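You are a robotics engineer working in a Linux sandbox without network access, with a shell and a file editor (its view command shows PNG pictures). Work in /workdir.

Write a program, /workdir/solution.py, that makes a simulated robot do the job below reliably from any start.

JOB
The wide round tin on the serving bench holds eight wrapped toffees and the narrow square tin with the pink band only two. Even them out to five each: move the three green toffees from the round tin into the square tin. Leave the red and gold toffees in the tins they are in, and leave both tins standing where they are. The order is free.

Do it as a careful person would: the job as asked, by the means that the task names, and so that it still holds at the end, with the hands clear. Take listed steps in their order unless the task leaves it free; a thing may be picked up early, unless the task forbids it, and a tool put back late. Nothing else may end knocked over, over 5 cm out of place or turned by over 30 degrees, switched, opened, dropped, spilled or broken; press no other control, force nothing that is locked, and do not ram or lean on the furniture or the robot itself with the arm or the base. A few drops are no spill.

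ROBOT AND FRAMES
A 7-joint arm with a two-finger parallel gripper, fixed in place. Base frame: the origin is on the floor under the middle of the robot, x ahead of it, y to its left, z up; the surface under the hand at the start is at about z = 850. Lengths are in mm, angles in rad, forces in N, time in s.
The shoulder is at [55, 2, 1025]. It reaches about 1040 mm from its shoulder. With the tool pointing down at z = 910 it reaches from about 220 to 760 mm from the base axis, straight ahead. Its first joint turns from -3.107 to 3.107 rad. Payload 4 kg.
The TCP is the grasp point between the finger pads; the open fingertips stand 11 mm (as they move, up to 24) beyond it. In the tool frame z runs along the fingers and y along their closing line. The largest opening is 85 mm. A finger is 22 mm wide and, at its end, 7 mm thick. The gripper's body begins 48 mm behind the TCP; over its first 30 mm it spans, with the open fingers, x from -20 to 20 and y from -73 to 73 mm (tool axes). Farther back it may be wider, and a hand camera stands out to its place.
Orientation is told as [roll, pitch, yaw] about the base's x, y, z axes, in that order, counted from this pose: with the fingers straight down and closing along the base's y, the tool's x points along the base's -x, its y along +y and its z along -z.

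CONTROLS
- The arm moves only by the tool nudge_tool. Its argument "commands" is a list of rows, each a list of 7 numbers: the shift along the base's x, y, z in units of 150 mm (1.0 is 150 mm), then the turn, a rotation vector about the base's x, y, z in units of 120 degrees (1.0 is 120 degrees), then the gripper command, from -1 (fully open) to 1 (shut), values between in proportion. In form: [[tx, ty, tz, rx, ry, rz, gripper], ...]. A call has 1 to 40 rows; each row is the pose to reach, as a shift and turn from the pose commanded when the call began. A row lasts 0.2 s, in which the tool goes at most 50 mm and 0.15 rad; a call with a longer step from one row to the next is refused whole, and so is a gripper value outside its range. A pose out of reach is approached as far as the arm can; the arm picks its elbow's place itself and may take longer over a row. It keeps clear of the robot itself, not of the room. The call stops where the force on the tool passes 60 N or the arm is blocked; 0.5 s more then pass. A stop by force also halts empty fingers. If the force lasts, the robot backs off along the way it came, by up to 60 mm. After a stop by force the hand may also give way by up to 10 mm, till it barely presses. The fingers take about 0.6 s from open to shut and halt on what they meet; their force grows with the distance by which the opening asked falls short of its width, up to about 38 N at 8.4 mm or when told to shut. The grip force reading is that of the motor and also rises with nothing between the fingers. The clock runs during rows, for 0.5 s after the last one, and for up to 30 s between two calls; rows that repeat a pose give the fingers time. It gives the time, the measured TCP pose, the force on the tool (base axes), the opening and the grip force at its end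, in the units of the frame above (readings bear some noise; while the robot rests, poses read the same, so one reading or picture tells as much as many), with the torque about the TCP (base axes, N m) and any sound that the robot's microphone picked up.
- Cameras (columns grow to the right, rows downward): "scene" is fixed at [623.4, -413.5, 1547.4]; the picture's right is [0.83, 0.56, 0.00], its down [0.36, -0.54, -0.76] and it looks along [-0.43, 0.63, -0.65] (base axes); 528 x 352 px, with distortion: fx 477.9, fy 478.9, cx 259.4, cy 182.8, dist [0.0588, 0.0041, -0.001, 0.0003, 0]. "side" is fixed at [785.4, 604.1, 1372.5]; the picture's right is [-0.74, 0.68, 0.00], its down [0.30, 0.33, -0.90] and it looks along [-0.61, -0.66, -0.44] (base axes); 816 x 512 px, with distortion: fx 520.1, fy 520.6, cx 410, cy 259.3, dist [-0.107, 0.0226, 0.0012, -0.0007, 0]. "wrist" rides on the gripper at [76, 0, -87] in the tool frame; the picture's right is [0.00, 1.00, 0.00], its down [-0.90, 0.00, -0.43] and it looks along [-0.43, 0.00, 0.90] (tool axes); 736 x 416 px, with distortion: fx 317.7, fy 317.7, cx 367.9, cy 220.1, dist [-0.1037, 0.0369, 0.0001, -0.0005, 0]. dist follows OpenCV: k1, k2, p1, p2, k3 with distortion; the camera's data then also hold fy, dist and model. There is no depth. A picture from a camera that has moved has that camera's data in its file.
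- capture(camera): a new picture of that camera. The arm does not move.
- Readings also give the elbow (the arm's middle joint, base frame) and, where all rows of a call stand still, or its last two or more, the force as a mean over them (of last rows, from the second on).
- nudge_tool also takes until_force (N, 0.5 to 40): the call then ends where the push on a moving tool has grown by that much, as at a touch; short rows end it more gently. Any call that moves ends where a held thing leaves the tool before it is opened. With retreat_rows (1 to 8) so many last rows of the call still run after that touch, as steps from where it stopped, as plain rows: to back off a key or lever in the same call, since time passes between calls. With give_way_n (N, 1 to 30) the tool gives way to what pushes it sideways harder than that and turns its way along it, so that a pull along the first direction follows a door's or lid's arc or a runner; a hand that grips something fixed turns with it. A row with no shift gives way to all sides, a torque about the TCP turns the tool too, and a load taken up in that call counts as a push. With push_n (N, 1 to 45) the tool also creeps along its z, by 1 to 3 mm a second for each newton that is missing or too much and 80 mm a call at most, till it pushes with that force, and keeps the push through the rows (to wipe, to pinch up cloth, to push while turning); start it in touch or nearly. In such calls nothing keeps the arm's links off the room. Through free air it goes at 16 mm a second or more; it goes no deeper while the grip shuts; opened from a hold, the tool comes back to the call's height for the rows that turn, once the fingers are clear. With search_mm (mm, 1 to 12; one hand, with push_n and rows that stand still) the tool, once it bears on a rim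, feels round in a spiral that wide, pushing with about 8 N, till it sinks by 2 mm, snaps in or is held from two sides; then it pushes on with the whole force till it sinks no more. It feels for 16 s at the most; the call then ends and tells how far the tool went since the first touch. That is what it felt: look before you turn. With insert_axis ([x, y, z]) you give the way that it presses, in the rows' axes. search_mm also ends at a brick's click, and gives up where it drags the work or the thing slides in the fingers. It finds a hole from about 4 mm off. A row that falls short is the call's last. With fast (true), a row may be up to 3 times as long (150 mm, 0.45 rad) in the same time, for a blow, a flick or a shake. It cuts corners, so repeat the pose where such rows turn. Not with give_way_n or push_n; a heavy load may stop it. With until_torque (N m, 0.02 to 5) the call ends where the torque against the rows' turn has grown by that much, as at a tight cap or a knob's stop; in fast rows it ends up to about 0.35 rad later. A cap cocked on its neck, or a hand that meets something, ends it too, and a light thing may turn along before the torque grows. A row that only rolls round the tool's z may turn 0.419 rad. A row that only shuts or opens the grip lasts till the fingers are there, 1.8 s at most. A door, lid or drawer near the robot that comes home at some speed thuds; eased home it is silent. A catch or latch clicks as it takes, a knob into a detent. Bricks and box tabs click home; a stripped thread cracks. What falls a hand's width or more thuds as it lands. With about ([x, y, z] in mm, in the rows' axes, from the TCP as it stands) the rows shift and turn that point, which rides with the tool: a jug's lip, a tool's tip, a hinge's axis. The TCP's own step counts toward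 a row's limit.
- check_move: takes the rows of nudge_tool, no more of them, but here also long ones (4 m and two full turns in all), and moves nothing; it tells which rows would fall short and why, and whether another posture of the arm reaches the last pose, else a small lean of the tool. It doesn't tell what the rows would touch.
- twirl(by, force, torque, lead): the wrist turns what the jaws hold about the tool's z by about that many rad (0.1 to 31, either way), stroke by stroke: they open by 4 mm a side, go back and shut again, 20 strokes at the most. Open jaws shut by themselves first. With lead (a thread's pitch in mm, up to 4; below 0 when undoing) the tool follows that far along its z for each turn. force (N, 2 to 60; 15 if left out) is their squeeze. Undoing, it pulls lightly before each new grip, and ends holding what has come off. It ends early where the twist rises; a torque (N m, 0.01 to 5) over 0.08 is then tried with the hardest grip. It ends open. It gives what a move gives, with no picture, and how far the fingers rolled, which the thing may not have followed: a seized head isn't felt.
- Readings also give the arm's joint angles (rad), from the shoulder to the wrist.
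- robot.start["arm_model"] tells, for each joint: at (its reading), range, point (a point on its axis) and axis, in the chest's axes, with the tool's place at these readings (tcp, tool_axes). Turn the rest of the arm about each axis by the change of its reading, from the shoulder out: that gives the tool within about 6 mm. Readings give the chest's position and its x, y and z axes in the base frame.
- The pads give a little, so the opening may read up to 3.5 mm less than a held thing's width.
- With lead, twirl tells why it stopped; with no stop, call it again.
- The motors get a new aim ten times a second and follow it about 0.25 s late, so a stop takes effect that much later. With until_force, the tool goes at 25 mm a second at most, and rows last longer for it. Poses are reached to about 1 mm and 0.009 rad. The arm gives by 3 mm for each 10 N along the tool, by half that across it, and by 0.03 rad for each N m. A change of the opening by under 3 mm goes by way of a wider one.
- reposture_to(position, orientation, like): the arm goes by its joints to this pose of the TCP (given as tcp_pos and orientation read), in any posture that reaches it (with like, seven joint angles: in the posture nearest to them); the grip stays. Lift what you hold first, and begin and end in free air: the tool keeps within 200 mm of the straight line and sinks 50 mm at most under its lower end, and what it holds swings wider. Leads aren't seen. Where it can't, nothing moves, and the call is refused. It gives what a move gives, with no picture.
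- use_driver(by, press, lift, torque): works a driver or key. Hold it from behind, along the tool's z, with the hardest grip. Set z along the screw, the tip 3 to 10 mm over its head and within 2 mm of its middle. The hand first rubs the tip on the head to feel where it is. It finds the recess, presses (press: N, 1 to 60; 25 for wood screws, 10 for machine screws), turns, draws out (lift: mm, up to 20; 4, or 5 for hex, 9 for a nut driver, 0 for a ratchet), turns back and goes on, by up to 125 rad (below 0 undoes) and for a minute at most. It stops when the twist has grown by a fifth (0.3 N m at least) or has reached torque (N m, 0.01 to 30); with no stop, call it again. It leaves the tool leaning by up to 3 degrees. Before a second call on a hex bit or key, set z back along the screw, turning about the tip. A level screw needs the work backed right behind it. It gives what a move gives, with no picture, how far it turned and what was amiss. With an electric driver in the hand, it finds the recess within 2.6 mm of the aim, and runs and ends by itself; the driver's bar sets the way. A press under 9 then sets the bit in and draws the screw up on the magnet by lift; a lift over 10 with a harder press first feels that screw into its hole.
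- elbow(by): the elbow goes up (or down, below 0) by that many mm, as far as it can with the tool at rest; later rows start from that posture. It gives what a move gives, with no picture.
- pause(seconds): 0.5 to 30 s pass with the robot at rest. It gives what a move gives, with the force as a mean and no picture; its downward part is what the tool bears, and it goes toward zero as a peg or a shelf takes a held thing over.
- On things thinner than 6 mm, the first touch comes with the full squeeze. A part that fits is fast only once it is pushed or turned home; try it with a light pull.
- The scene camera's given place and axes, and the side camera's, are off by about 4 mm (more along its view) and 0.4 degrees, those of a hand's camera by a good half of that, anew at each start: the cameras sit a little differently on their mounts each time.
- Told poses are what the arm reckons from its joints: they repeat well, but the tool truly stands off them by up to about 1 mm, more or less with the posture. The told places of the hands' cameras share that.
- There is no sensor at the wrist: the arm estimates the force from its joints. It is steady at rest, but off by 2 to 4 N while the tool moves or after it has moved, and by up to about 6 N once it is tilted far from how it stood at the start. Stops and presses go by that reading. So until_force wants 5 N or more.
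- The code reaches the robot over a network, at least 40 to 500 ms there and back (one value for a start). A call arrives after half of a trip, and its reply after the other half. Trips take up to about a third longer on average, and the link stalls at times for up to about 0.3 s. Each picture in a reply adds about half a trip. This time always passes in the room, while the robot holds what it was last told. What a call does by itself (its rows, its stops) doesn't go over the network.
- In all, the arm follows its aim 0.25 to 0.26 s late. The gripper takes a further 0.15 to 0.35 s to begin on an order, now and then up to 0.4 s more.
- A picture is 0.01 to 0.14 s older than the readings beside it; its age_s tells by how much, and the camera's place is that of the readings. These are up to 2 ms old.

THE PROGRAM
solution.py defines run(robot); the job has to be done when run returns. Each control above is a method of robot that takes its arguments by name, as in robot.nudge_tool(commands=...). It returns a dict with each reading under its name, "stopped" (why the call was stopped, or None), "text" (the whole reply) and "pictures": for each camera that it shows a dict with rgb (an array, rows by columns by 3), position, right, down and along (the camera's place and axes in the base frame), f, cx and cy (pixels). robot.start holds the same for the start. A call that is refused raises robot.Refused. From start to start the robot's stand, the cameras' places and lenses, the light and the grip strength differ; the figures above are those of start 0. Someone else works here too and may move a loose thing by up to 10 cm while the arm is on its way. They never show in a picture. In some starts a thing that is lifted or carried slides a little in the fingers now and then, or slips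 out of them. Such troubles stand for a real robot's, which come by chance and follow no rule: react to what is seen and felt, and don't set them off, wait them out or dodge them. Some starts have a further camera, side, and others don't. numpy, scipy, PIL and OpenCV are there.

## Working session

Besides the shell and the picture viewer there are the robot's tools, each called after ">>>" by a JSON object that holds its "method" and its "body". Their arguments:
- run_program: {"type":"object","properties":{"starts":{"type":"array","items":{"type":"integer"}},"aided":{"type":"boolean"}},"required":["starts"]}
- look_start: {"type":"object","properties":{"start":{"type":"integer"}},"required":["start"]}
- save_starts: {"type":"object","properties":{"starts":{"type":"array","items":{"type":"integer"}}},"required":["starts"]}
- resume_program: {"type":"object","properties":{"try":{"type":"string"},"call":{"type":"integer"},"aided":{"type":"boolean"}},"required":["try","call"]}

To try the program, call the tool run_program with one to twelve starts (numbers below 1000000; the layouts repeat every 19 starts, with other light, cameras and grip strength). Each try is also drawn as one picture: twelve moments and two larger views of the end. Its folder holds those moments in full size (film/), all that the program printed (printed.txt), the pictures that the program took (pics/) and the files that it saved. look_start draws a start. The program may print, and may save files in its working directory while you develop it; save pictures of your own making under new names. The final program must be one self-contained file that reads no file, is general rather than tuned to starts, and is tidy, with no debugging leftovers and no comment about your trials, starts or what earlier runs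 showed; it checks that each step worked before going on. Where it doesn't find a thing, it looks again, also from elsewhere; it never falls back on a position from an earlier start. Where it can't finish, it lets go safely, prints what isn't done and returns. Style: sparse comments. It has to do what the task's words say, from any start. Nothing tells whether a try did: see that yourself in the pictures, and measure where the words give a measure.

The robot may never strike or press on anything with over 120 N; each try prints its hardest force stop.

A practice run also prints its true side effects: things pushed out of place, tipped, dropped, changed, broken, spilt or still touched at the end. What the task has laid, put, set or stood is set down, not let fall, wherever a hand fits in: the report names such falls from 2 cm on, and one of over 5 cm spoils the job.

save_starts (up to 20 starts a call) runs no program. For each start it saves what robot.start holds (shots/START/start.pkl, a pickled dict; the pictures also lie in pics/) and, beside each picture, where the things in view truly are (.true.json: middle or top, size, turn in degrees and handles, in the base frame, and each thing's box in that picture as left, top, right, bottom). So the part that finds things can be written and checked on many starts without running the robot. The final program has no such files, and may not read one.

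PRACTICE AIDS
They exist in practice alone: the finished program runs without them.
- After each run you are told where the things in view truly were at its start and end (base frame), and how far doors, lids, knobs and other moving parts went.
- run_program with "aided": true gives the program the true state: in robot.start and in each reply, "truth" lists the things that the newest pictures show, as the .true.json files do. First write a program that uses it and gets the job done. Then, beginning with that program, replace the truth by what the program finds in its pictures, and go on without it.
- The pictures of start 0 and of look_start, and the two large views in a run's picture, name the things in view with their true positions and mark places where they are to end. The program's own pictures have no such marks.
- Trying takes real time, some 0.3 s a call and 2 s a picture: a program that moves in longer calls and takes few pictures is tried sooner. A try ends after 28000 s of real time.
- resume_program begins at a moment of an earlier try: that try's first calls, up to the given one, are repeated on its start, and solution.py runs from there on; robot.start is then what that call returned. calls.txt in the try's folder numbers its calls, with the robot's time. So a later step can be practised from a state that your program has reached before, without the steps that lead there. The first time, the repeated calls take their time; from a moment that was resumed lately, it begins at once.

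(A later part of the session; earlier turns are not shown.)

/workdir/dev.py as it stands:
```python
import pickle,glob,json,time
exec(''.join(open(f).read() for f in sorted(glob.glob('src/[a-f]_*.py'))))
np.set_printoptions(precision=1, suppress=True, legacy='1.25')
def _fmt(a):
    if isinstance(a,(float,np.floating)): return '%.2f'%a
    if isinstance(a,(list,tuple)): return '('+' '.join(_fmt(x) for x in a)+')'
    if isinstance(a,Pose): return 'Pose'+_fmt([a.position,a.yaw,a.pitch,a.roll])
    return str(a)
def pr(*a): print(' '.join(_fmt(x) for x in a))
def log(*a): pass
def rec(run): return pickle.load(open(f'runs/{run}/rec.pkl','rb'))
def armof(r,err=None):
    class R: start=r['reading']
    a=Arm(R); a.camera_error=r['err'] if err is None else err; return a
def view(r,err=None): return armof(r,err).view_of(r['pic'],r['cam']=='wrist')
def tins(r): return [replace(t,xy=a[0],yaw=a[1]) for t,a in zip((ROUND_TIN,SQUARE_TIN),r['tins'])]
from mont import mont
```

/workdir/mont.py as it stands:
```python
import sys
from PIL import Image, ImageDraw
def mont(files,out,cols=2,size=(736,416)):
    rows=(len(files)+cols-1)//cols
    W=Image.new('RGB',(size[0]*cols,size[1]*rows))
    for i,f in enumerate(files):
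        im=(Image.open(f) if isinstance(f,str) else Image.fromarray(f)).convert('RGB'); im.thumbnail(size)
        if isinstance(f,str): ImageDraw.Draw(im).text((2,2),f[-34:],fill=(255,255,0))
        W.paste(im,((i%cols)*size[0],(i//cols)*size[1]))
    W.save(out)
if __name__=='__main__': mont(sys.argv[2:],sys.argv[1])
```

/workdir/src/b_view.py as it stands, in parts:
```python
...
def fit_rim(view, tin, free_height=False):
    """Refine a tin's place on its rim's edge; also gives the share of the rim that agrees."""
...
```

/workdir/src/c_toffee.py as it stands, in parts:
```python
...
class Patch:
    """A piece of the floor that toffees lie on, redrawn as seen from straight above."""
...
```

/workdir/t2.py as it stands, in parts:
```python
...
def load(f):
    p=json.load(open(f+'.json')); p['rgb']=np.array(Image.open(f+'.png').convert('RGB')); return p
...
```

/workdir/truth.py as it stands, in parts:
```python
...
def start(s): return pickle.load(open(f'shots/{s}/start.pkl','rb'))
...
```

```bash
cd /workdir && grep -v "^   #.* pic" runs/010_start8/log.txt | cut -c1-170 | tail -90
```

```text
grasp (Pose([403.9 274.7 879.1] -3.14 0 0.07) 27.00)
   #22 mv 42.80 (403.10 283.90 1023.10) (0.07 0.00 -3.14) op 27.20 q7 -0.40  
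spot (([404.1 273.2] 0.00 0.78))
   #24 mv 46.10 (405.20 277.70 919.00) (0.07 -0.01 3.14) op 27.20 q7 -0.31  
spot (([404.3 272.8] 0.00 0.82))
   #26 mv 48.50 (404.00 275.10 893.40) (0.07 0.00 3.14) op 27.20 q7 -0.28  
   #27 mv 51.10 (404.20 275.10 879.00) (0.07 0.00 -3.14) op 27.20 q7 -0.26 stopped in row 9: the force on the tool changed by as much as was asked; the commanded pos 
touch -0.10
   #28 mv 52.10 (404.10 275.20 880.20) (0.07 0.00 -3.14) op 27.50 q7 -0.26  
   #29 mv 54.10 (404.40 275.20 880.60) (0.07 0.00 -3.14) op 15.10 q7 -0.27  
   #30 mv 56.10 (403.60 285.80 1022.80) (0.07 0.00 -3.14) op 15.10 q7 -0.39  
release Pose([419.1  49.5 948.1] -3.15 0.00 0.00)
   #31 mv 58.50 (418.60 48.90 1023.10) (-0.00 0.00 3.13) op 15.10 q7 0.09  
hand 0.99
hover 0.95 [-0.   0.3]
   #33 mv 61.00 (419.80 49.80 993.20) (-0.00 0.00 3.14) op 15.10 q7 0.16  
   #34 mv 64.00 (419.20 49.60 947.70) (-0.00 0.00 3.13) op 15.10 q7 0.22  
   #35 mv 65.90 (419.30 49.70 947.90) (0.01 -0.01 3.13) op 20.90 q7 0.22  
   #36 mv 67.50 (419.30 49.70 1024.00) (0.00 0.00 3.13) op 20.90 q7 0.09  
   #37 mv 69.10 (354.70 48.70 1050.40) (-0.00 -0.00 3.14) op 20.90 q7 -0.20  
   INSQ [[-1.0, -6.0, 7.0, -1.0, 90], [0.0, 21.0, 6.0, 0.0, 0], [0.0, -26.0, 6.0, 0.0, 0]]
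measure square tin 0.98 1.00 [419.1  48.9] -0.00 850.99
square (([417.3  42.4] 0.00 0.59))
   #39 mv 72.50 (383.60 299.90 1098.00) (0.00 -0.00 -3.14) op 20.90 q7 -0.50  
measure round tin 0.96 1.00 [419.5 299. ] -0.00 850.50
round (([404.6 324.9] 0.00 0.73) ([446.  298.5] 0.00 0.63))
spot (([404.4 324.7] 0.00 0.73))
grasp (Pose([404.4 323.  879.1] -3.14 0 -0.07) 27.00)
   #41 mv 75.60 (405.10 312.40 1023.60) (-0.07 0.00 -3.14) op 26.80 q7 -0.39  
spot (([404.6 325.5] 0.00 0.67))
   #43 mv 78.80 (404.40 320.70 918.80) (-0.07 0.00 -3.14) op 26.80 q7 -0.30  
spot (([404.8 325.1] 0.00 0.68))
   #45 mv 81.30 (404.90 322.10 893.50) (-0.07 0.00 -3.14) op 26.80 q7 -0.27  
   #46 mv 83.90 (404.30 323.50 879.10) (-0.07 0.00 -3.14) op 27.20 q7 -0.26 stopped in row 9: the force on the tool changed by as much as was asked; the commanded pos 
touch -0.05
   #47 mv 85.00 (404.50 323.70 880.40) (-0.07 0.00 -3.14) op 26.80 q7 -0.26  
   #48 mv 87.00 (404.40 323.70 880.40) (-0.07 0.00 3.13) op 15.10 q7 -0.26  
   #49 mv 89.10 (404.00 313.60 1023.30) (-0.07 0.00 3.14) op 15.10 q7 -0.40  
release Pose([419.1  48.9 948.1] -3.14 0.00 0.00)
   #50 mv 91.50 (419.20 48.10 1022.40) (0.00 -0.00 3.14) op 15.10 q7 0.07  
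hand 1.00
hover 0.91 [-0.4  0.5]
   #52 mv 94.20 (419.20 49.80 993.60) (-0.00 -0.00 3.14) op 15.10 q7 0.12  
   #53 mv 97.30 (419.00 49.00 947.70) (0.00 0.00 3.14) op 15.10 q7 0.18  
   #54 mv 99.30 (419.20 48.90 947.80) (0.00 0.00 3.14) op 20.90 q7 0.18  
   #55 mv 100.90 (419.30 48.60 1023.70) (0.00 0.00 3.14) op 20.90 q7 0.08  
   #56 mv 102.30 (355.00 49.30 1051.00) (0.00 0.00 3.14) op 20.90 q7 -0.20  
   INSQ [[6.0, 8.0, 9.0, 10.0, 37], [2.0, -12.0, 7.0, -3.0, 90], [0.0, -26.0, 6.0, 0.0, 0], [1.0, 26.0, 6.0, 2.0, 0]]
measure square tin 0.98 1.00 [419.   49.1] -0.00 850.79
square (([424.4  57.6] 0.14 0.71) ([420.8  37.2] 0.00 0.63))
   #58 mv 105.80 (383.40 299.00 1098.00) (-0.00 -0.00 3.14) op 20.90 q7 -0.53  
measure round tin 0.95 1.00 [419.6 299. ] 0.00 850.48
round (([446.1 298.5] 0.00 0.62))
spot (([446.5 298.9] 0.00 0.63))
grasp (Pose([446.5 298.9 877.8] -3.14 0 0) 27.00)
   #60 mv 108.90 (446.00 298.10 1023.10) (-0.00 -0.01 3.14) op 26.80 q7 -0.38  
spot (([447.3 299.1] 0.00 0.71))
   #62 mv 112.30 (447.20 299.90 917.80) (0.01 0.00 3.14) op 26.80 q7 -0.32  
spot (([448.1 298.7] 0.00 0.66))
   #64 mv 114.70 (449.00 298.60 892.00) (0.00 0.00 3.14) op 26.80 q7 -0.30  
   #65 mv 117.30 (448.10 298.60 877.90) (-0.00 -0.00 -3.13) op 26.80 q7 -0.27 stopped in row 9: the force on the tool changed by as much as was asked; the commanded pos 
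touch 0.13
   #66 mv 118.40 (448.30 298.50 879.20) (-0.00 -0.00 -3.13) op 26.80 q7 -0.27  
   #67 mv 120.50 (448.30 298.50 879.20) (-0.00 -0.00 -3.13) op 15.10 q7 -0.27  
   #68 mv 122.50 (447.40 298.30 1023.10) (-0.00 -0.00 -3.13) op 15.10 q7 -0.38  
release Pose([419.   49.1 948.1] -3.14 0.00 0.00)
   #69 mv 125.00 (419.80 48.60 1022.50) (-0.01 -0.00 3.14) op 15.10 q7 0.05  
hand 1.00
hover 0.95 [-0.2  0.3]
   #71 mv 127.50 (418.50 49.00 993.40) (0.00 0.01 3.13) op 15.10 q7 0.06  
   #72 mv 130.50 (418.90 49.30 948.70) (0.00 0.00 3.14) op 15.10 q7 0.14  
   #73 mv 132.50 (419.20 49.40 948.50) (0.00 0.00 3.14) op 20.90 q7 0.14  
   #74 mv 134.00 (418.80 49.10 1023.20) (0.00 0.00 -3.14) op 20.90 q7 0.04  
   #75 mv 135.40 (355.20 49.30 1050.50) (0.00 0.00 -3.14) op 20.90 q7 -0.19  
   INSQ [[0.0, 2.0, 19.0, -1.0, 13], [6.0, 9.0, 6.0, -3.0, 0], [2.0, -12.0, 7.0, -3.0, 90], [0.0, -26.0, 6.0, 0.0, 0], [1.0, 26.0, 6.0, 1.0, 0]]
measure square tin 0.98 1.00 [419.2  49.1] -0.00 850.97
square (([419.9  54.6] 0.35 0.88) ([419.3  38.4] 0.00 0.76))
   #77 mv 138.80 (383.80 299.50 1099.20) (-0.00 -0.01 -3.14) op 20.90 q7 -0.57  
measure round tin 0.96 1.00 [419.8 298.8] -0.00 850.40
round ()
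   #79 mv 141.70 (393.40 173.10 1132.90) (-0.00 0.00 -3.14) op 20.90 q7 -0.37  
   #81 mv 145.20 (524.10 174.40 1132.90) (0.00 -0.00 -3.14) op 20.90 q7 -0.13  
   #83 mv 149.00 (293.20 174.00 1133.60) (0.00 0.00 -3.14) op 20.90 q7 -0.68  
   #85 mv 153.20 (393.30 -66.20 1133.10) (0.00 0.00 -3.14) op 20.90 q7 0.29  
   #87 mv 158.60 (393.80 454.00 1131.50) (-0.01 0.00 3.13) op 20.90 q7 -0.75  
   #89 mv 164.10 (523.10 -66.80 1133.50) (0.00 0.00 -3.14) op 20.90 q7 0.42  
   #91 mv 170.70 (523.00 382.50 1132.40) (0.00 0.00 -3.14) op 20.90 q7 -0.68  
   #92 mv 171.70 (522.50 387.60 1132.20) (-0.00 0.01 -3.14) op 20.90 q7 -0.69  
   #94 mv 178.50 (329.40 -329.90 1098.80) (-0.00 -0.00 3.14) op 20.90 q7 1.02  
   #95 mv 180.40 (200.20 -329.70 1101.20) (0.00 0.00 3.14) op 20.90 q7 1.25  
```

```bash
cd /workdir && cat runs/010_start8/log.txt | cut -c1-190 | head -42; cat runs/010_start8/printed.txt; ls runs/010_start8
```

```text
   TRUTH empty tea tin ((420.00 50.00 906.00) 0.00)
   TRUTH tin of toffees ((420.00 300.00 888.00) 0.00)
   #1 mv 8.20 (394.90 238.50 1110.10) (-0.00 0.00 -2.52) op 85.10 q7 -0.28  
   #2 mv 10.40 (386.60 293.70 1099.40) (-0.00 -0.00 -3.14) op 85.10 q7 -1.30  
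   #3 pic wrist 0
measure round tin 0.95 1.00 [417.2 298.5] -0.00 845.40
   #4 mv 12.00 (387.70 294.80 1099.50) (-0.00 -0.00 3.12) op 85.10 q7 -1.32  
   #5 mv 13.10 (388.80 295.70 1099.10) (-0.01 0.00 3.04) op 85.10 q7 -1.43  
   #6 pic wrist 1
measure round tin 0.95 1.00 [417.4 298.6] -0.00 845.24
   #7 mv 14.60 (386.10 296.10 1100.20) (-0.01 0.00 3.09) op 85.10 q7 -1.42  
   #8 mv 15.60 (384.20 296.40 1099.70) (-0.01 0.00 3.11) op 85.10 q7 -1.41  
   #9 pic wrist 2
measure round tin 0.95 1.00 [417.6 298.6] -0.00 845.26
   #10 mv 19.40 (408.00 264.10 1099.10) (-0.00 0.00 -1.84) op 85.10 q7 -0.02  
   #11 pic wrist 3
measure round tin 0.94 0.99 [419.  296.8] 0.00 845.16
calibrate [419.4 298.6   1.8  -0.1] 0.08
   #12 mv 23.10 (352.50 54.80 1051.40) (0.00 0.00 -3.14) op 85.10 q7 -0.84  
   INSQ [[0.0, 16.0, 6.0, 0.0, 0], [0.0, -16.0, 6.0, 0.0, 0]]
   #13 pic wrist 4
measure square tin 0.97 0.96 [418.7  49.2] -0.01 850.96
square ()
   #14 mv 26.80 (383.10 297.10 1098.10) (-0.01 -0.00 -3.14) op 85.10 q7 -1.32  
   #15 pic wrist 5
measure round tin 0.96 1.00 [419.4 298.6] 0.00 850.03
round (([403.9 272.9] 0.00 0.77) ([403.9 324.5] 0.00 0.73) ([445.9 298.1] 0.00 0.63))
spot (([403.7 272.7] 0.00 0.77))
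grasp (Pose([403.7 274.4 879.1] -3.14 0 0.07) 27.00)
   #16 mv 30.10 (383.10 297.00 1098.20) (-0.01 -0.00 -3.14) op 27.20 q7 -1.32  
   #17 mv 31.30 (395.70 289.60 1061.50) (0.02 0.00 3.14) op 27.20 q7 -1.37  
   #18 mv 33.80 (354.40 49.20 1051.10) (0.00 0.00 3.14) op 27.50 q7 -1.18  
   INSQ [[0.0, -16.0, 6.0, 0.0, 0], [0.0, 16.0, 6.0, 0.0, 0]]
   #19 pic wrist 6
measure square tin 0.97 0.96 [419.  49.] -0.01 851.04
square ()
   #20 mv 39.70 (384.00 299.60 1098.80) (-0.00 -0.01 -3.14) op 27.20 q7 -0.45  
   #21 pic wrist 7
measure round tin 0.95 1.00 [419.6 298.9] -0.00 850.51
round (([403.5 273.2] 0.00 0.79) ([404.1 324.8] 0.00 0.71) ([446.1 298.4] 0.00 0.64))
spot (([403.9 273. ] 0.00 0.79))
grasp (Pose([403.9 274.7 879.1] -3.14 0 0.07) 27.00)
inside 2 delivered 3
calls.txt
film
film.png
log.txt
pics
printed.txt
rec.pkl
solution.py
```

```bash
cd /workdir && head -22 runs/010_start8/calls.txt | cut -c1-300; python3 - <<'E'
exec(open('dev.py').read())
R=rec('010_start8')
for r in R[:9]: pr(r['reading']['time'],r['reading']['tcp_pos'],r['reading']['orientation'],r['reading']['joint angles'])
s=pickle.load(open('shots/8/start.pkl','rb'))
print(s['joint angles']); 
for j in s['arm_model']['joints'] if 'joints' in s['arm_model'] else [s['arm_model']]: print(j)
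for i in range(19):
    s=pickle.load(open(f'shots/{i}/start.pkl','rb')); pr(i,s['tcp_pos'],s['orientation'],s['joint angles'],s['elbow'])
E
```

```text
1 8.2 s nudge_tool
2 10.4 s nudge_tool
3 10.8 s capture
4 12.0 s nudge_tool
5 13.1 s nudge_tool
6 13.4 s capture
7 14.6 s nudge_tool
8 15.6 s nudge_tool
9 16.0 s capture
10 19.4 s nudge_tool
11 19.7 s capture
12 23.1 s nudge_tool
13 23.4 s capture
14 26.8 s nudge_tool
15 27.2 s capture
16 30.1 s nudge_tool
17 31.3 s nudge_tool
18 33.8 s nudge_tool
19 34.2 s capture
20 39.7 s nudge_tool
21 40.0 s capture
22 42.8 s nudge_tool
10.40 (386.60 293.70 1099.40) (-0.00 -0.00 -3.14) (3.06 -0.64 1.65 1.35 0.65 1.70 -1.30)
13.10 (388.80 295.70 1099.10) (-0.01 0.00 3.04) (3.06 -0.68 1.60 1.35 0.69 1.72 -1.43)
15.60 (384.20 296.40 1099.70) (-0.01 0.00 3.11) (3.06 -0.70 1.54 1.36 0.72 1.74 -1.41)
19.40 (408.00 264.10 1099.10) (-0.00 0.00 -1.84) (2.97 -0.74 1.49 1.36 0.76 1.78 -0.02)
23.10 (352.50 54.80 1051.40) (0.00 0.00 -3.14) (1.97 -0.51 1.24 1.88 0.49 1.45 -0.84)
26.80 (383.10 297.10 1098.10) (-0.01 -0.00 -3.14) (3.06 -0.65 1.63 1.36 0.66 1.70 -1.32)
33.80 (354.40 49.20 1051.10) (0.00 0.00 3.14) (2.18 -0.80 1.08 1.88 0.69 1.68 -1.18)
39.70 (384.00 299.60 1098.80) (-0.00 -0.01 -3.14) (1.33 0.38 0.92 1.34 -0.31 1.57 -0.45)
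42.80 (403.10 283.90 1023.10) (0.07 0.00 -3.14) (1.29 0.47 0.89 1.48 -0.29 1.39 -0.40)
[2.122, -0.466, 1.504, 1.4, 0.473, 1.752, 2.606]
{'at': [2.12197, -0.46635, 1.50378, 1.3994, 0.47246, 1.75161, 2.60595], 'range': [[-3.05433, 3.05433], [-2.19911, 2.19911], [-3.05433, 3.05433], [0.03491, 2.53073], [-3.05433, 3.05433], [-2.04204, 2.04204], [-3.05433, 3.05433]], 'point': [[60.0, 0.0, -128.4], [64.6, 2.8, 0.0], [119.5, -74.4, 187.9], [165.7, -150.4, 378.7], [338.9, -41.6, 419.5], [428.5, 11.5, 438.8], [428.6, 12.0, 271.4]], 'axis': [[0.0, 0.0, 1.0], [-0.8519, -0.5237, 0.0], [-0.2354, 0.383, -0.8932], [-0.5238, 0.7241, 0.4486], [-0.8468, -0.4998, -0.1821], [-0.5085, 0.8611, 0.0013], [-0.0013, -0.0022, 1.0]], 'slides': [False, False, False, False, False, False, False], 'tcp': [428.8, 12.3, 129.3], 'tool_axes': [[-1.0, 0.0022, -0.0013], [0.0022, 1.0, 0.0022], [0.0013, 0.0022, -1.0]]}
0 (375.70 -15.90 1153.90) (-0.00 0.00 -0.00) (-2.04 -0.48 -1.24 1.48 -0.46 1.80 -2.42) (142.20 182.90 1395.00)
1 (376.20 7.10 1183.10) (0.00 0.00 0.00) (1.97 -0.53 1.17 1.44 0.51 1.89 2.46) (149.10 -186.10 1392.00)
2 (150.40 344.90 1154.10) (0.00 0.00 0.00) (1.31 0.10 -0.01 1.41 0.00 1.64 1.83) (76.00 40.00 1443.20)
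3 (329.30 182.10 1153.90) (0.00 0.00 0.00) (0.45 0.03 -0.15 1.48 0.01 1.63 2.55) (72.90 -0.00 1445.00)
4 (166.60 336.90 1184.30) (0.00 0.00 -0.00) (1.32 0.10 0.07 1.31 -0.01 1.73 1.89) (76.00 40.00 1443.10)
5 (163.70 338.90 1192.70) (0.00 0.00 0.00) (1.27 0.11 0.01 1.27 0.00 1.76 1.87) (77.80 42.10 1442.90)
6 (217.60 306.20 1181.00) (0.00 0.00 0.00) (1.12 0.08 0.03 1.34 -0.01 1.72 2.06) (79.00 27.10 1443.90)
7 (355.40 122.80 1154.10) (0.00 0.00 0.00) (0.09 0.02 -0.31 1.49 0.01 1.63 2.74) (69.10 -5.00 1445.00)
8 (428.90 12.40 1154.20) (0.00 -0.00 -0.00) (2.12 -0.47 1.50 1.40 0.47 1.75 2.61) (166.00 -150.00 1404.00)
9 (255.60 275.80 1154.70) (0.00 0.00 -0.01) (0.95 0.06 0.00 1.45 -0.01 1.63 2.19) (78.20 16.10 1445.10)
10 (228.30 298.70 1153.90) (0.00 0.00 0.00) (1.04 0.07 -0.01 1.44 0.00 1.63 2.09) (79.00 22.00 1445.20)
11 (372.60 49.90 1181.70) (0.00 0.00 -0.00) (-1.03 0.34 -1.66 1.38 0.34 1.78 2.57) (117.80 -120.00 1424.10)
12 (369.80 -69.30 1153.90) (0.00 0.00 0.00) (1.09 0.43 1.96 1.53 -0.40 1.76 -2.32) (155.00 153.00 1405.10)
13 (261.20 270.30 1153.80) (-0.00 0.00 0.00) (0.93 0.06 -0.00 1.46 0.00 1.63 2.21) (78.20 16.10 1445.00)
14 (107.60 360.40 1154.30) (-0.00 0.00 -0.01) (1.45 0.12 0.02 1.38 -0.01 1.64 1.71) (70.90 49.00 1443.00)
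15 (185.20 327.70 1154.30) (0.00 0.00 0.00) (1.18 0.09 -0.02 1.42 0.00 1.63 1.94) (79.10 31.90 1443.80)
16 (104.70 361.40 1176.70) (0.00 0.00 0.00) (1.49 0.12 0.06 1.31 -0.01 1.71 1.71) (69.90 52.00 1442.00)
17 (258.70 272.10 1153.70) (0.00 0.00 0.00) (0.93 0.06 -0.01 1.46 0.00 1.63 2.21) (77.90 16.00 1445.00)
18 (135.30 351.30 1195.10) (0.00 0.00 0.00) (1.40 0.12 0.05 1.25 -0.01 1.77 1.79) (74.10 49.20 1442.00)
```

```bash
cd /workdir && python3 - <<'E'
exec(open('dev.py').read())
for i in range(4,16):
    R=rec(f'010_start{i}')
    s=json.load(open(glob.glob(f'shots/{i}/pics/*scene*.true.json')[0])) if glob.glob(f'shots/{i}/pics/*scene*.true.json') else None
    seen={}
    for r in R:
        for t in r['truth'] or []:
            if 'wrapped' in t['name']: continue
            seen.setdefault(t['name'],set()).add(tuple(t.get('centre',t.get('top',()))))
    print(i,{k:v for k,v in seen.items() if len(v)>1 and 'mug' not in k and 'glass' not in k})
print(R[0]['truth'][0]); print(seen)
E
ls shots/4 shots/4/pics
```

```text
4 {'coffee capsule': {(715.0, 390.0, 863.0), (630.0, 390.0, 863.0)}, 'tea bag': {(615.0, -65.0, 853.0), (625.0, 10.0, 853.0)}}
5 {'coffee capsule': {(580.0, 440.0, 863.0), (665.0, 440.0, 863.0)}, 'tea bag': {(565.0, -15.0, 853.0), (575.0, 60.0, 853.0)}}
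6 {'coffee capsule': {(665.0, 390.0, 863.0), (580.0, 390.0, 863.0)}, 'tea bag': {(565.0, -65.0, 853.0), (575.0, 10.0, 853.0)}}
7 {'coffee capsule': {(715.0, 390.0, 863.0), (630.0, 390.0, 863.0)}, 'tea bag': {(615.0, -65.0, 853.0), (625.0, 10.0, 853.0)}}
8 {'coffee capsule': {(580.0, 440.0, 863.0), (665.0, 440.0, 863.0)}, 'tea bag': {(565.0, -15.0, 853.0), (575.0, 60.0, 853.0)}}
9 {'coffee capsule': {(715.0, 390.0, 863.0), (630.0, 390.0, 863.0)}, 'tea bag': {(615.0, -65.0, 853.0), (625.0, 10.0, 853.0)}}
10 {'coffee capsule': {(580.0, 440.0, 863.0), (665.0, 440.0, 863.0)}, 'tea bag': {(565.0, -15.0, 853.0), (575.0, 60.0, 853.0)}}
11 {'coffee capsule': {(715.0, 390.0, 863.0), (630.0, 390.0, 863.0)}, 'tea bag': {(615.0, -65.0, 853.0), (625.0, 10.0, 853.0)}}
12 {'coffee capsule': {(580.0, 440.0, 863.0), (665.0, 440.0, 863.0)}, 'tea bag': {(565.0, -15.0, 853.0), (575.0, 60.0, 853.0)}}
13 {'coffee capsule': {(580.0, 440.0, 863.0), (665.0, 440.0, 863.0)}, 'tea bag': {(565.0, -15.0, 853.0), (575.0, 60.0, 853.0)}}
14 {'coffee capsule': {(580.0, 440.0, 863.0), (665.0, 440.0, 863.0)}, 'tea bag': {(565.0, -15.0, 853.0), (575.0, 60.0, 853.0)}}
15 {'coffee capsule': {(580.0, 440.0, 863.0), (665.0, 440.0, 863.0)}, 'tea bag': {(565.0, -15.0, 853.0), (575.0, 60.0, 853.0)}}
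{'name': 'wrapped toffee', 'centre': [448.0, 300.0, 860.0], 'size': [30.0, 15.0, 12.0], 'yaw': 0.0, 'tilt': 0, 'foot_top_z': [854.0, 866.0]}
{'empty tea tin': {(420.0, 50.0, 906.0)}, 'tin of toffees': {(420.0, 300.0, 888.0)}, 'coffee capsule': {(580.0, 440.0, 863.0), (665.0, 440.0, 863.0)}, 'cream candle button': {(620.0, 519.0, 887.0)}, 'tea bag': {(565.0, -15.0, 853.0), (575.0, 60.0, 853.0)}, 'battery candle': {(620.0, 530.0, 879.0)}, 'sugar bowl': {(750.0, 220.0, 878.0)}, 'wine glass': {(790.0, 360.0, 952.0)}, 'mug': {(630.0, -90.0, 897.0), (610.0, -220.0, 897.0)}, 'milk jug': {(730.0, 70.0, 900.0)}, 'teapot lid': {(816.0, -133.0, 979.0)}, 'teapot': {(815.0, -130.0, 909.0)}, 'teaspoon': {(600.0, -380.0, 857.0)}}
shots/4:
pics
start.pkl

shots/4/pics:
000_scene.json
000_scene.png
000_scene.true.json
000_side.json
000_side.png
000_side.true.json
000_wrist.json
000_wrist.png
000_wrist.true.json
```

View /workdir/start0/pics/000_side.png

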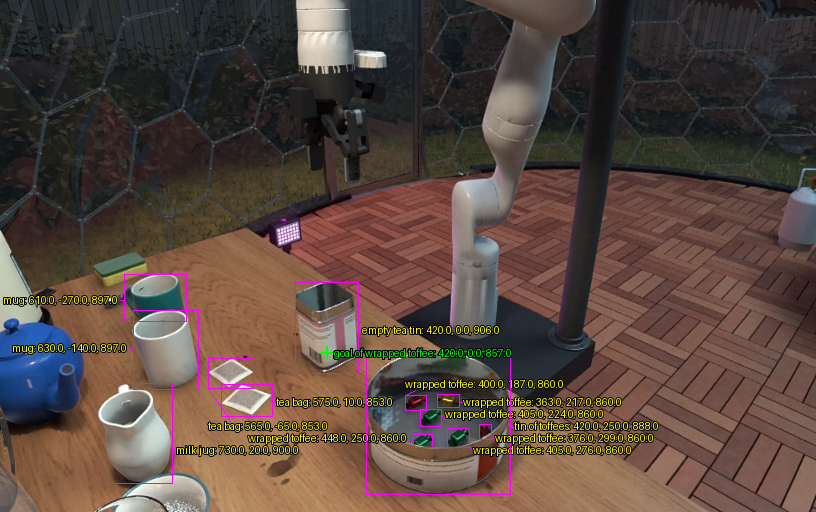

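```bash
cd /workdir && cat > t4.py <<'E'
exec(open('dev.py').read())
import sys
ims=[]
for i in range(4,16):
    R=rec(f'010_start{i}'); G=[]
    for n,r in enumerate(R):
        if r['cam']!='wrist' or r['tins'][1][0] is None: continue
        p=np.array(r['reading']['tcp_pos']); T=tins(r)
        if abs(p[2]-1051)<5 and np.linalg.norm(p[:2]-T[1].xy)<90:
            v=view(r); T[1]=fit_rim(v,T[1],True)[1]; T[1].base=850
            P=Patch(v,T[1].xy,T[1].half*1.3,T[1].floor,T,T[1]); G.append(P)
    a=0.36
    print(i,[int(P.green.sum()*a) for P in G],[int((np.abs(b.green-c.green)>0.5).sum()*a) for b,c in zip(G,G[1:])],[int(P.seen.sum()*a) for P in G])
    ims.append(np.vstack([P.colours*(0.4+0.6*P.seen[...,None]) for P in G[-3:]]))
from PIL import Image
Image.fromarray(np.hstack(ims).clip(0,255).astype('uint8')).save('pics/sq_all.png')
E
python3 t4.py
```

```text
4 [0, 285, 582, 716] [284, 362, 140] [4867, 4867, 4867, 4867]
5 [0, 228, 467, 696] [228, 275, 332] [4867, 4867, 4867, 4867]
6 [0, 261, 560, 815] [261, 336, 604] [4867, 4867, 4867, 4867]
7 [0, 270, 456, 685] [269, 211, 279] [4868, 4867, 4868, 4867]
8 [0, 0, 223, 504, 792] [0, 221, 572, 306] [4868, 4867, 4866, 4866, 4866]
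9 [0, 288, 593, 854] [289, 317, 273] [4867, 4867, 4868, 4868]
10 [0, 232, 393, 416] [232, 179, 87] [4867, 4867, 4867, 4866]
11 [0, 243, 570, 815] [241, 492, 278] [4869, 4869, 4869, 4869]
12 [0, 294, 584, 888] [293, 371, 450] [4867, 4867, 4867, 4867]
13 [0, 308, 503, 500] [306, 202, 49] [4866, 4867, 4867, 4867]
14 [0, 282, 366, 648] [282, 99, 342] [4868, 4867, 4867, 4869]
15 [0, 237, 534, 637] [235, 354, 367] [4867, 4866, 4867, 4867]
```

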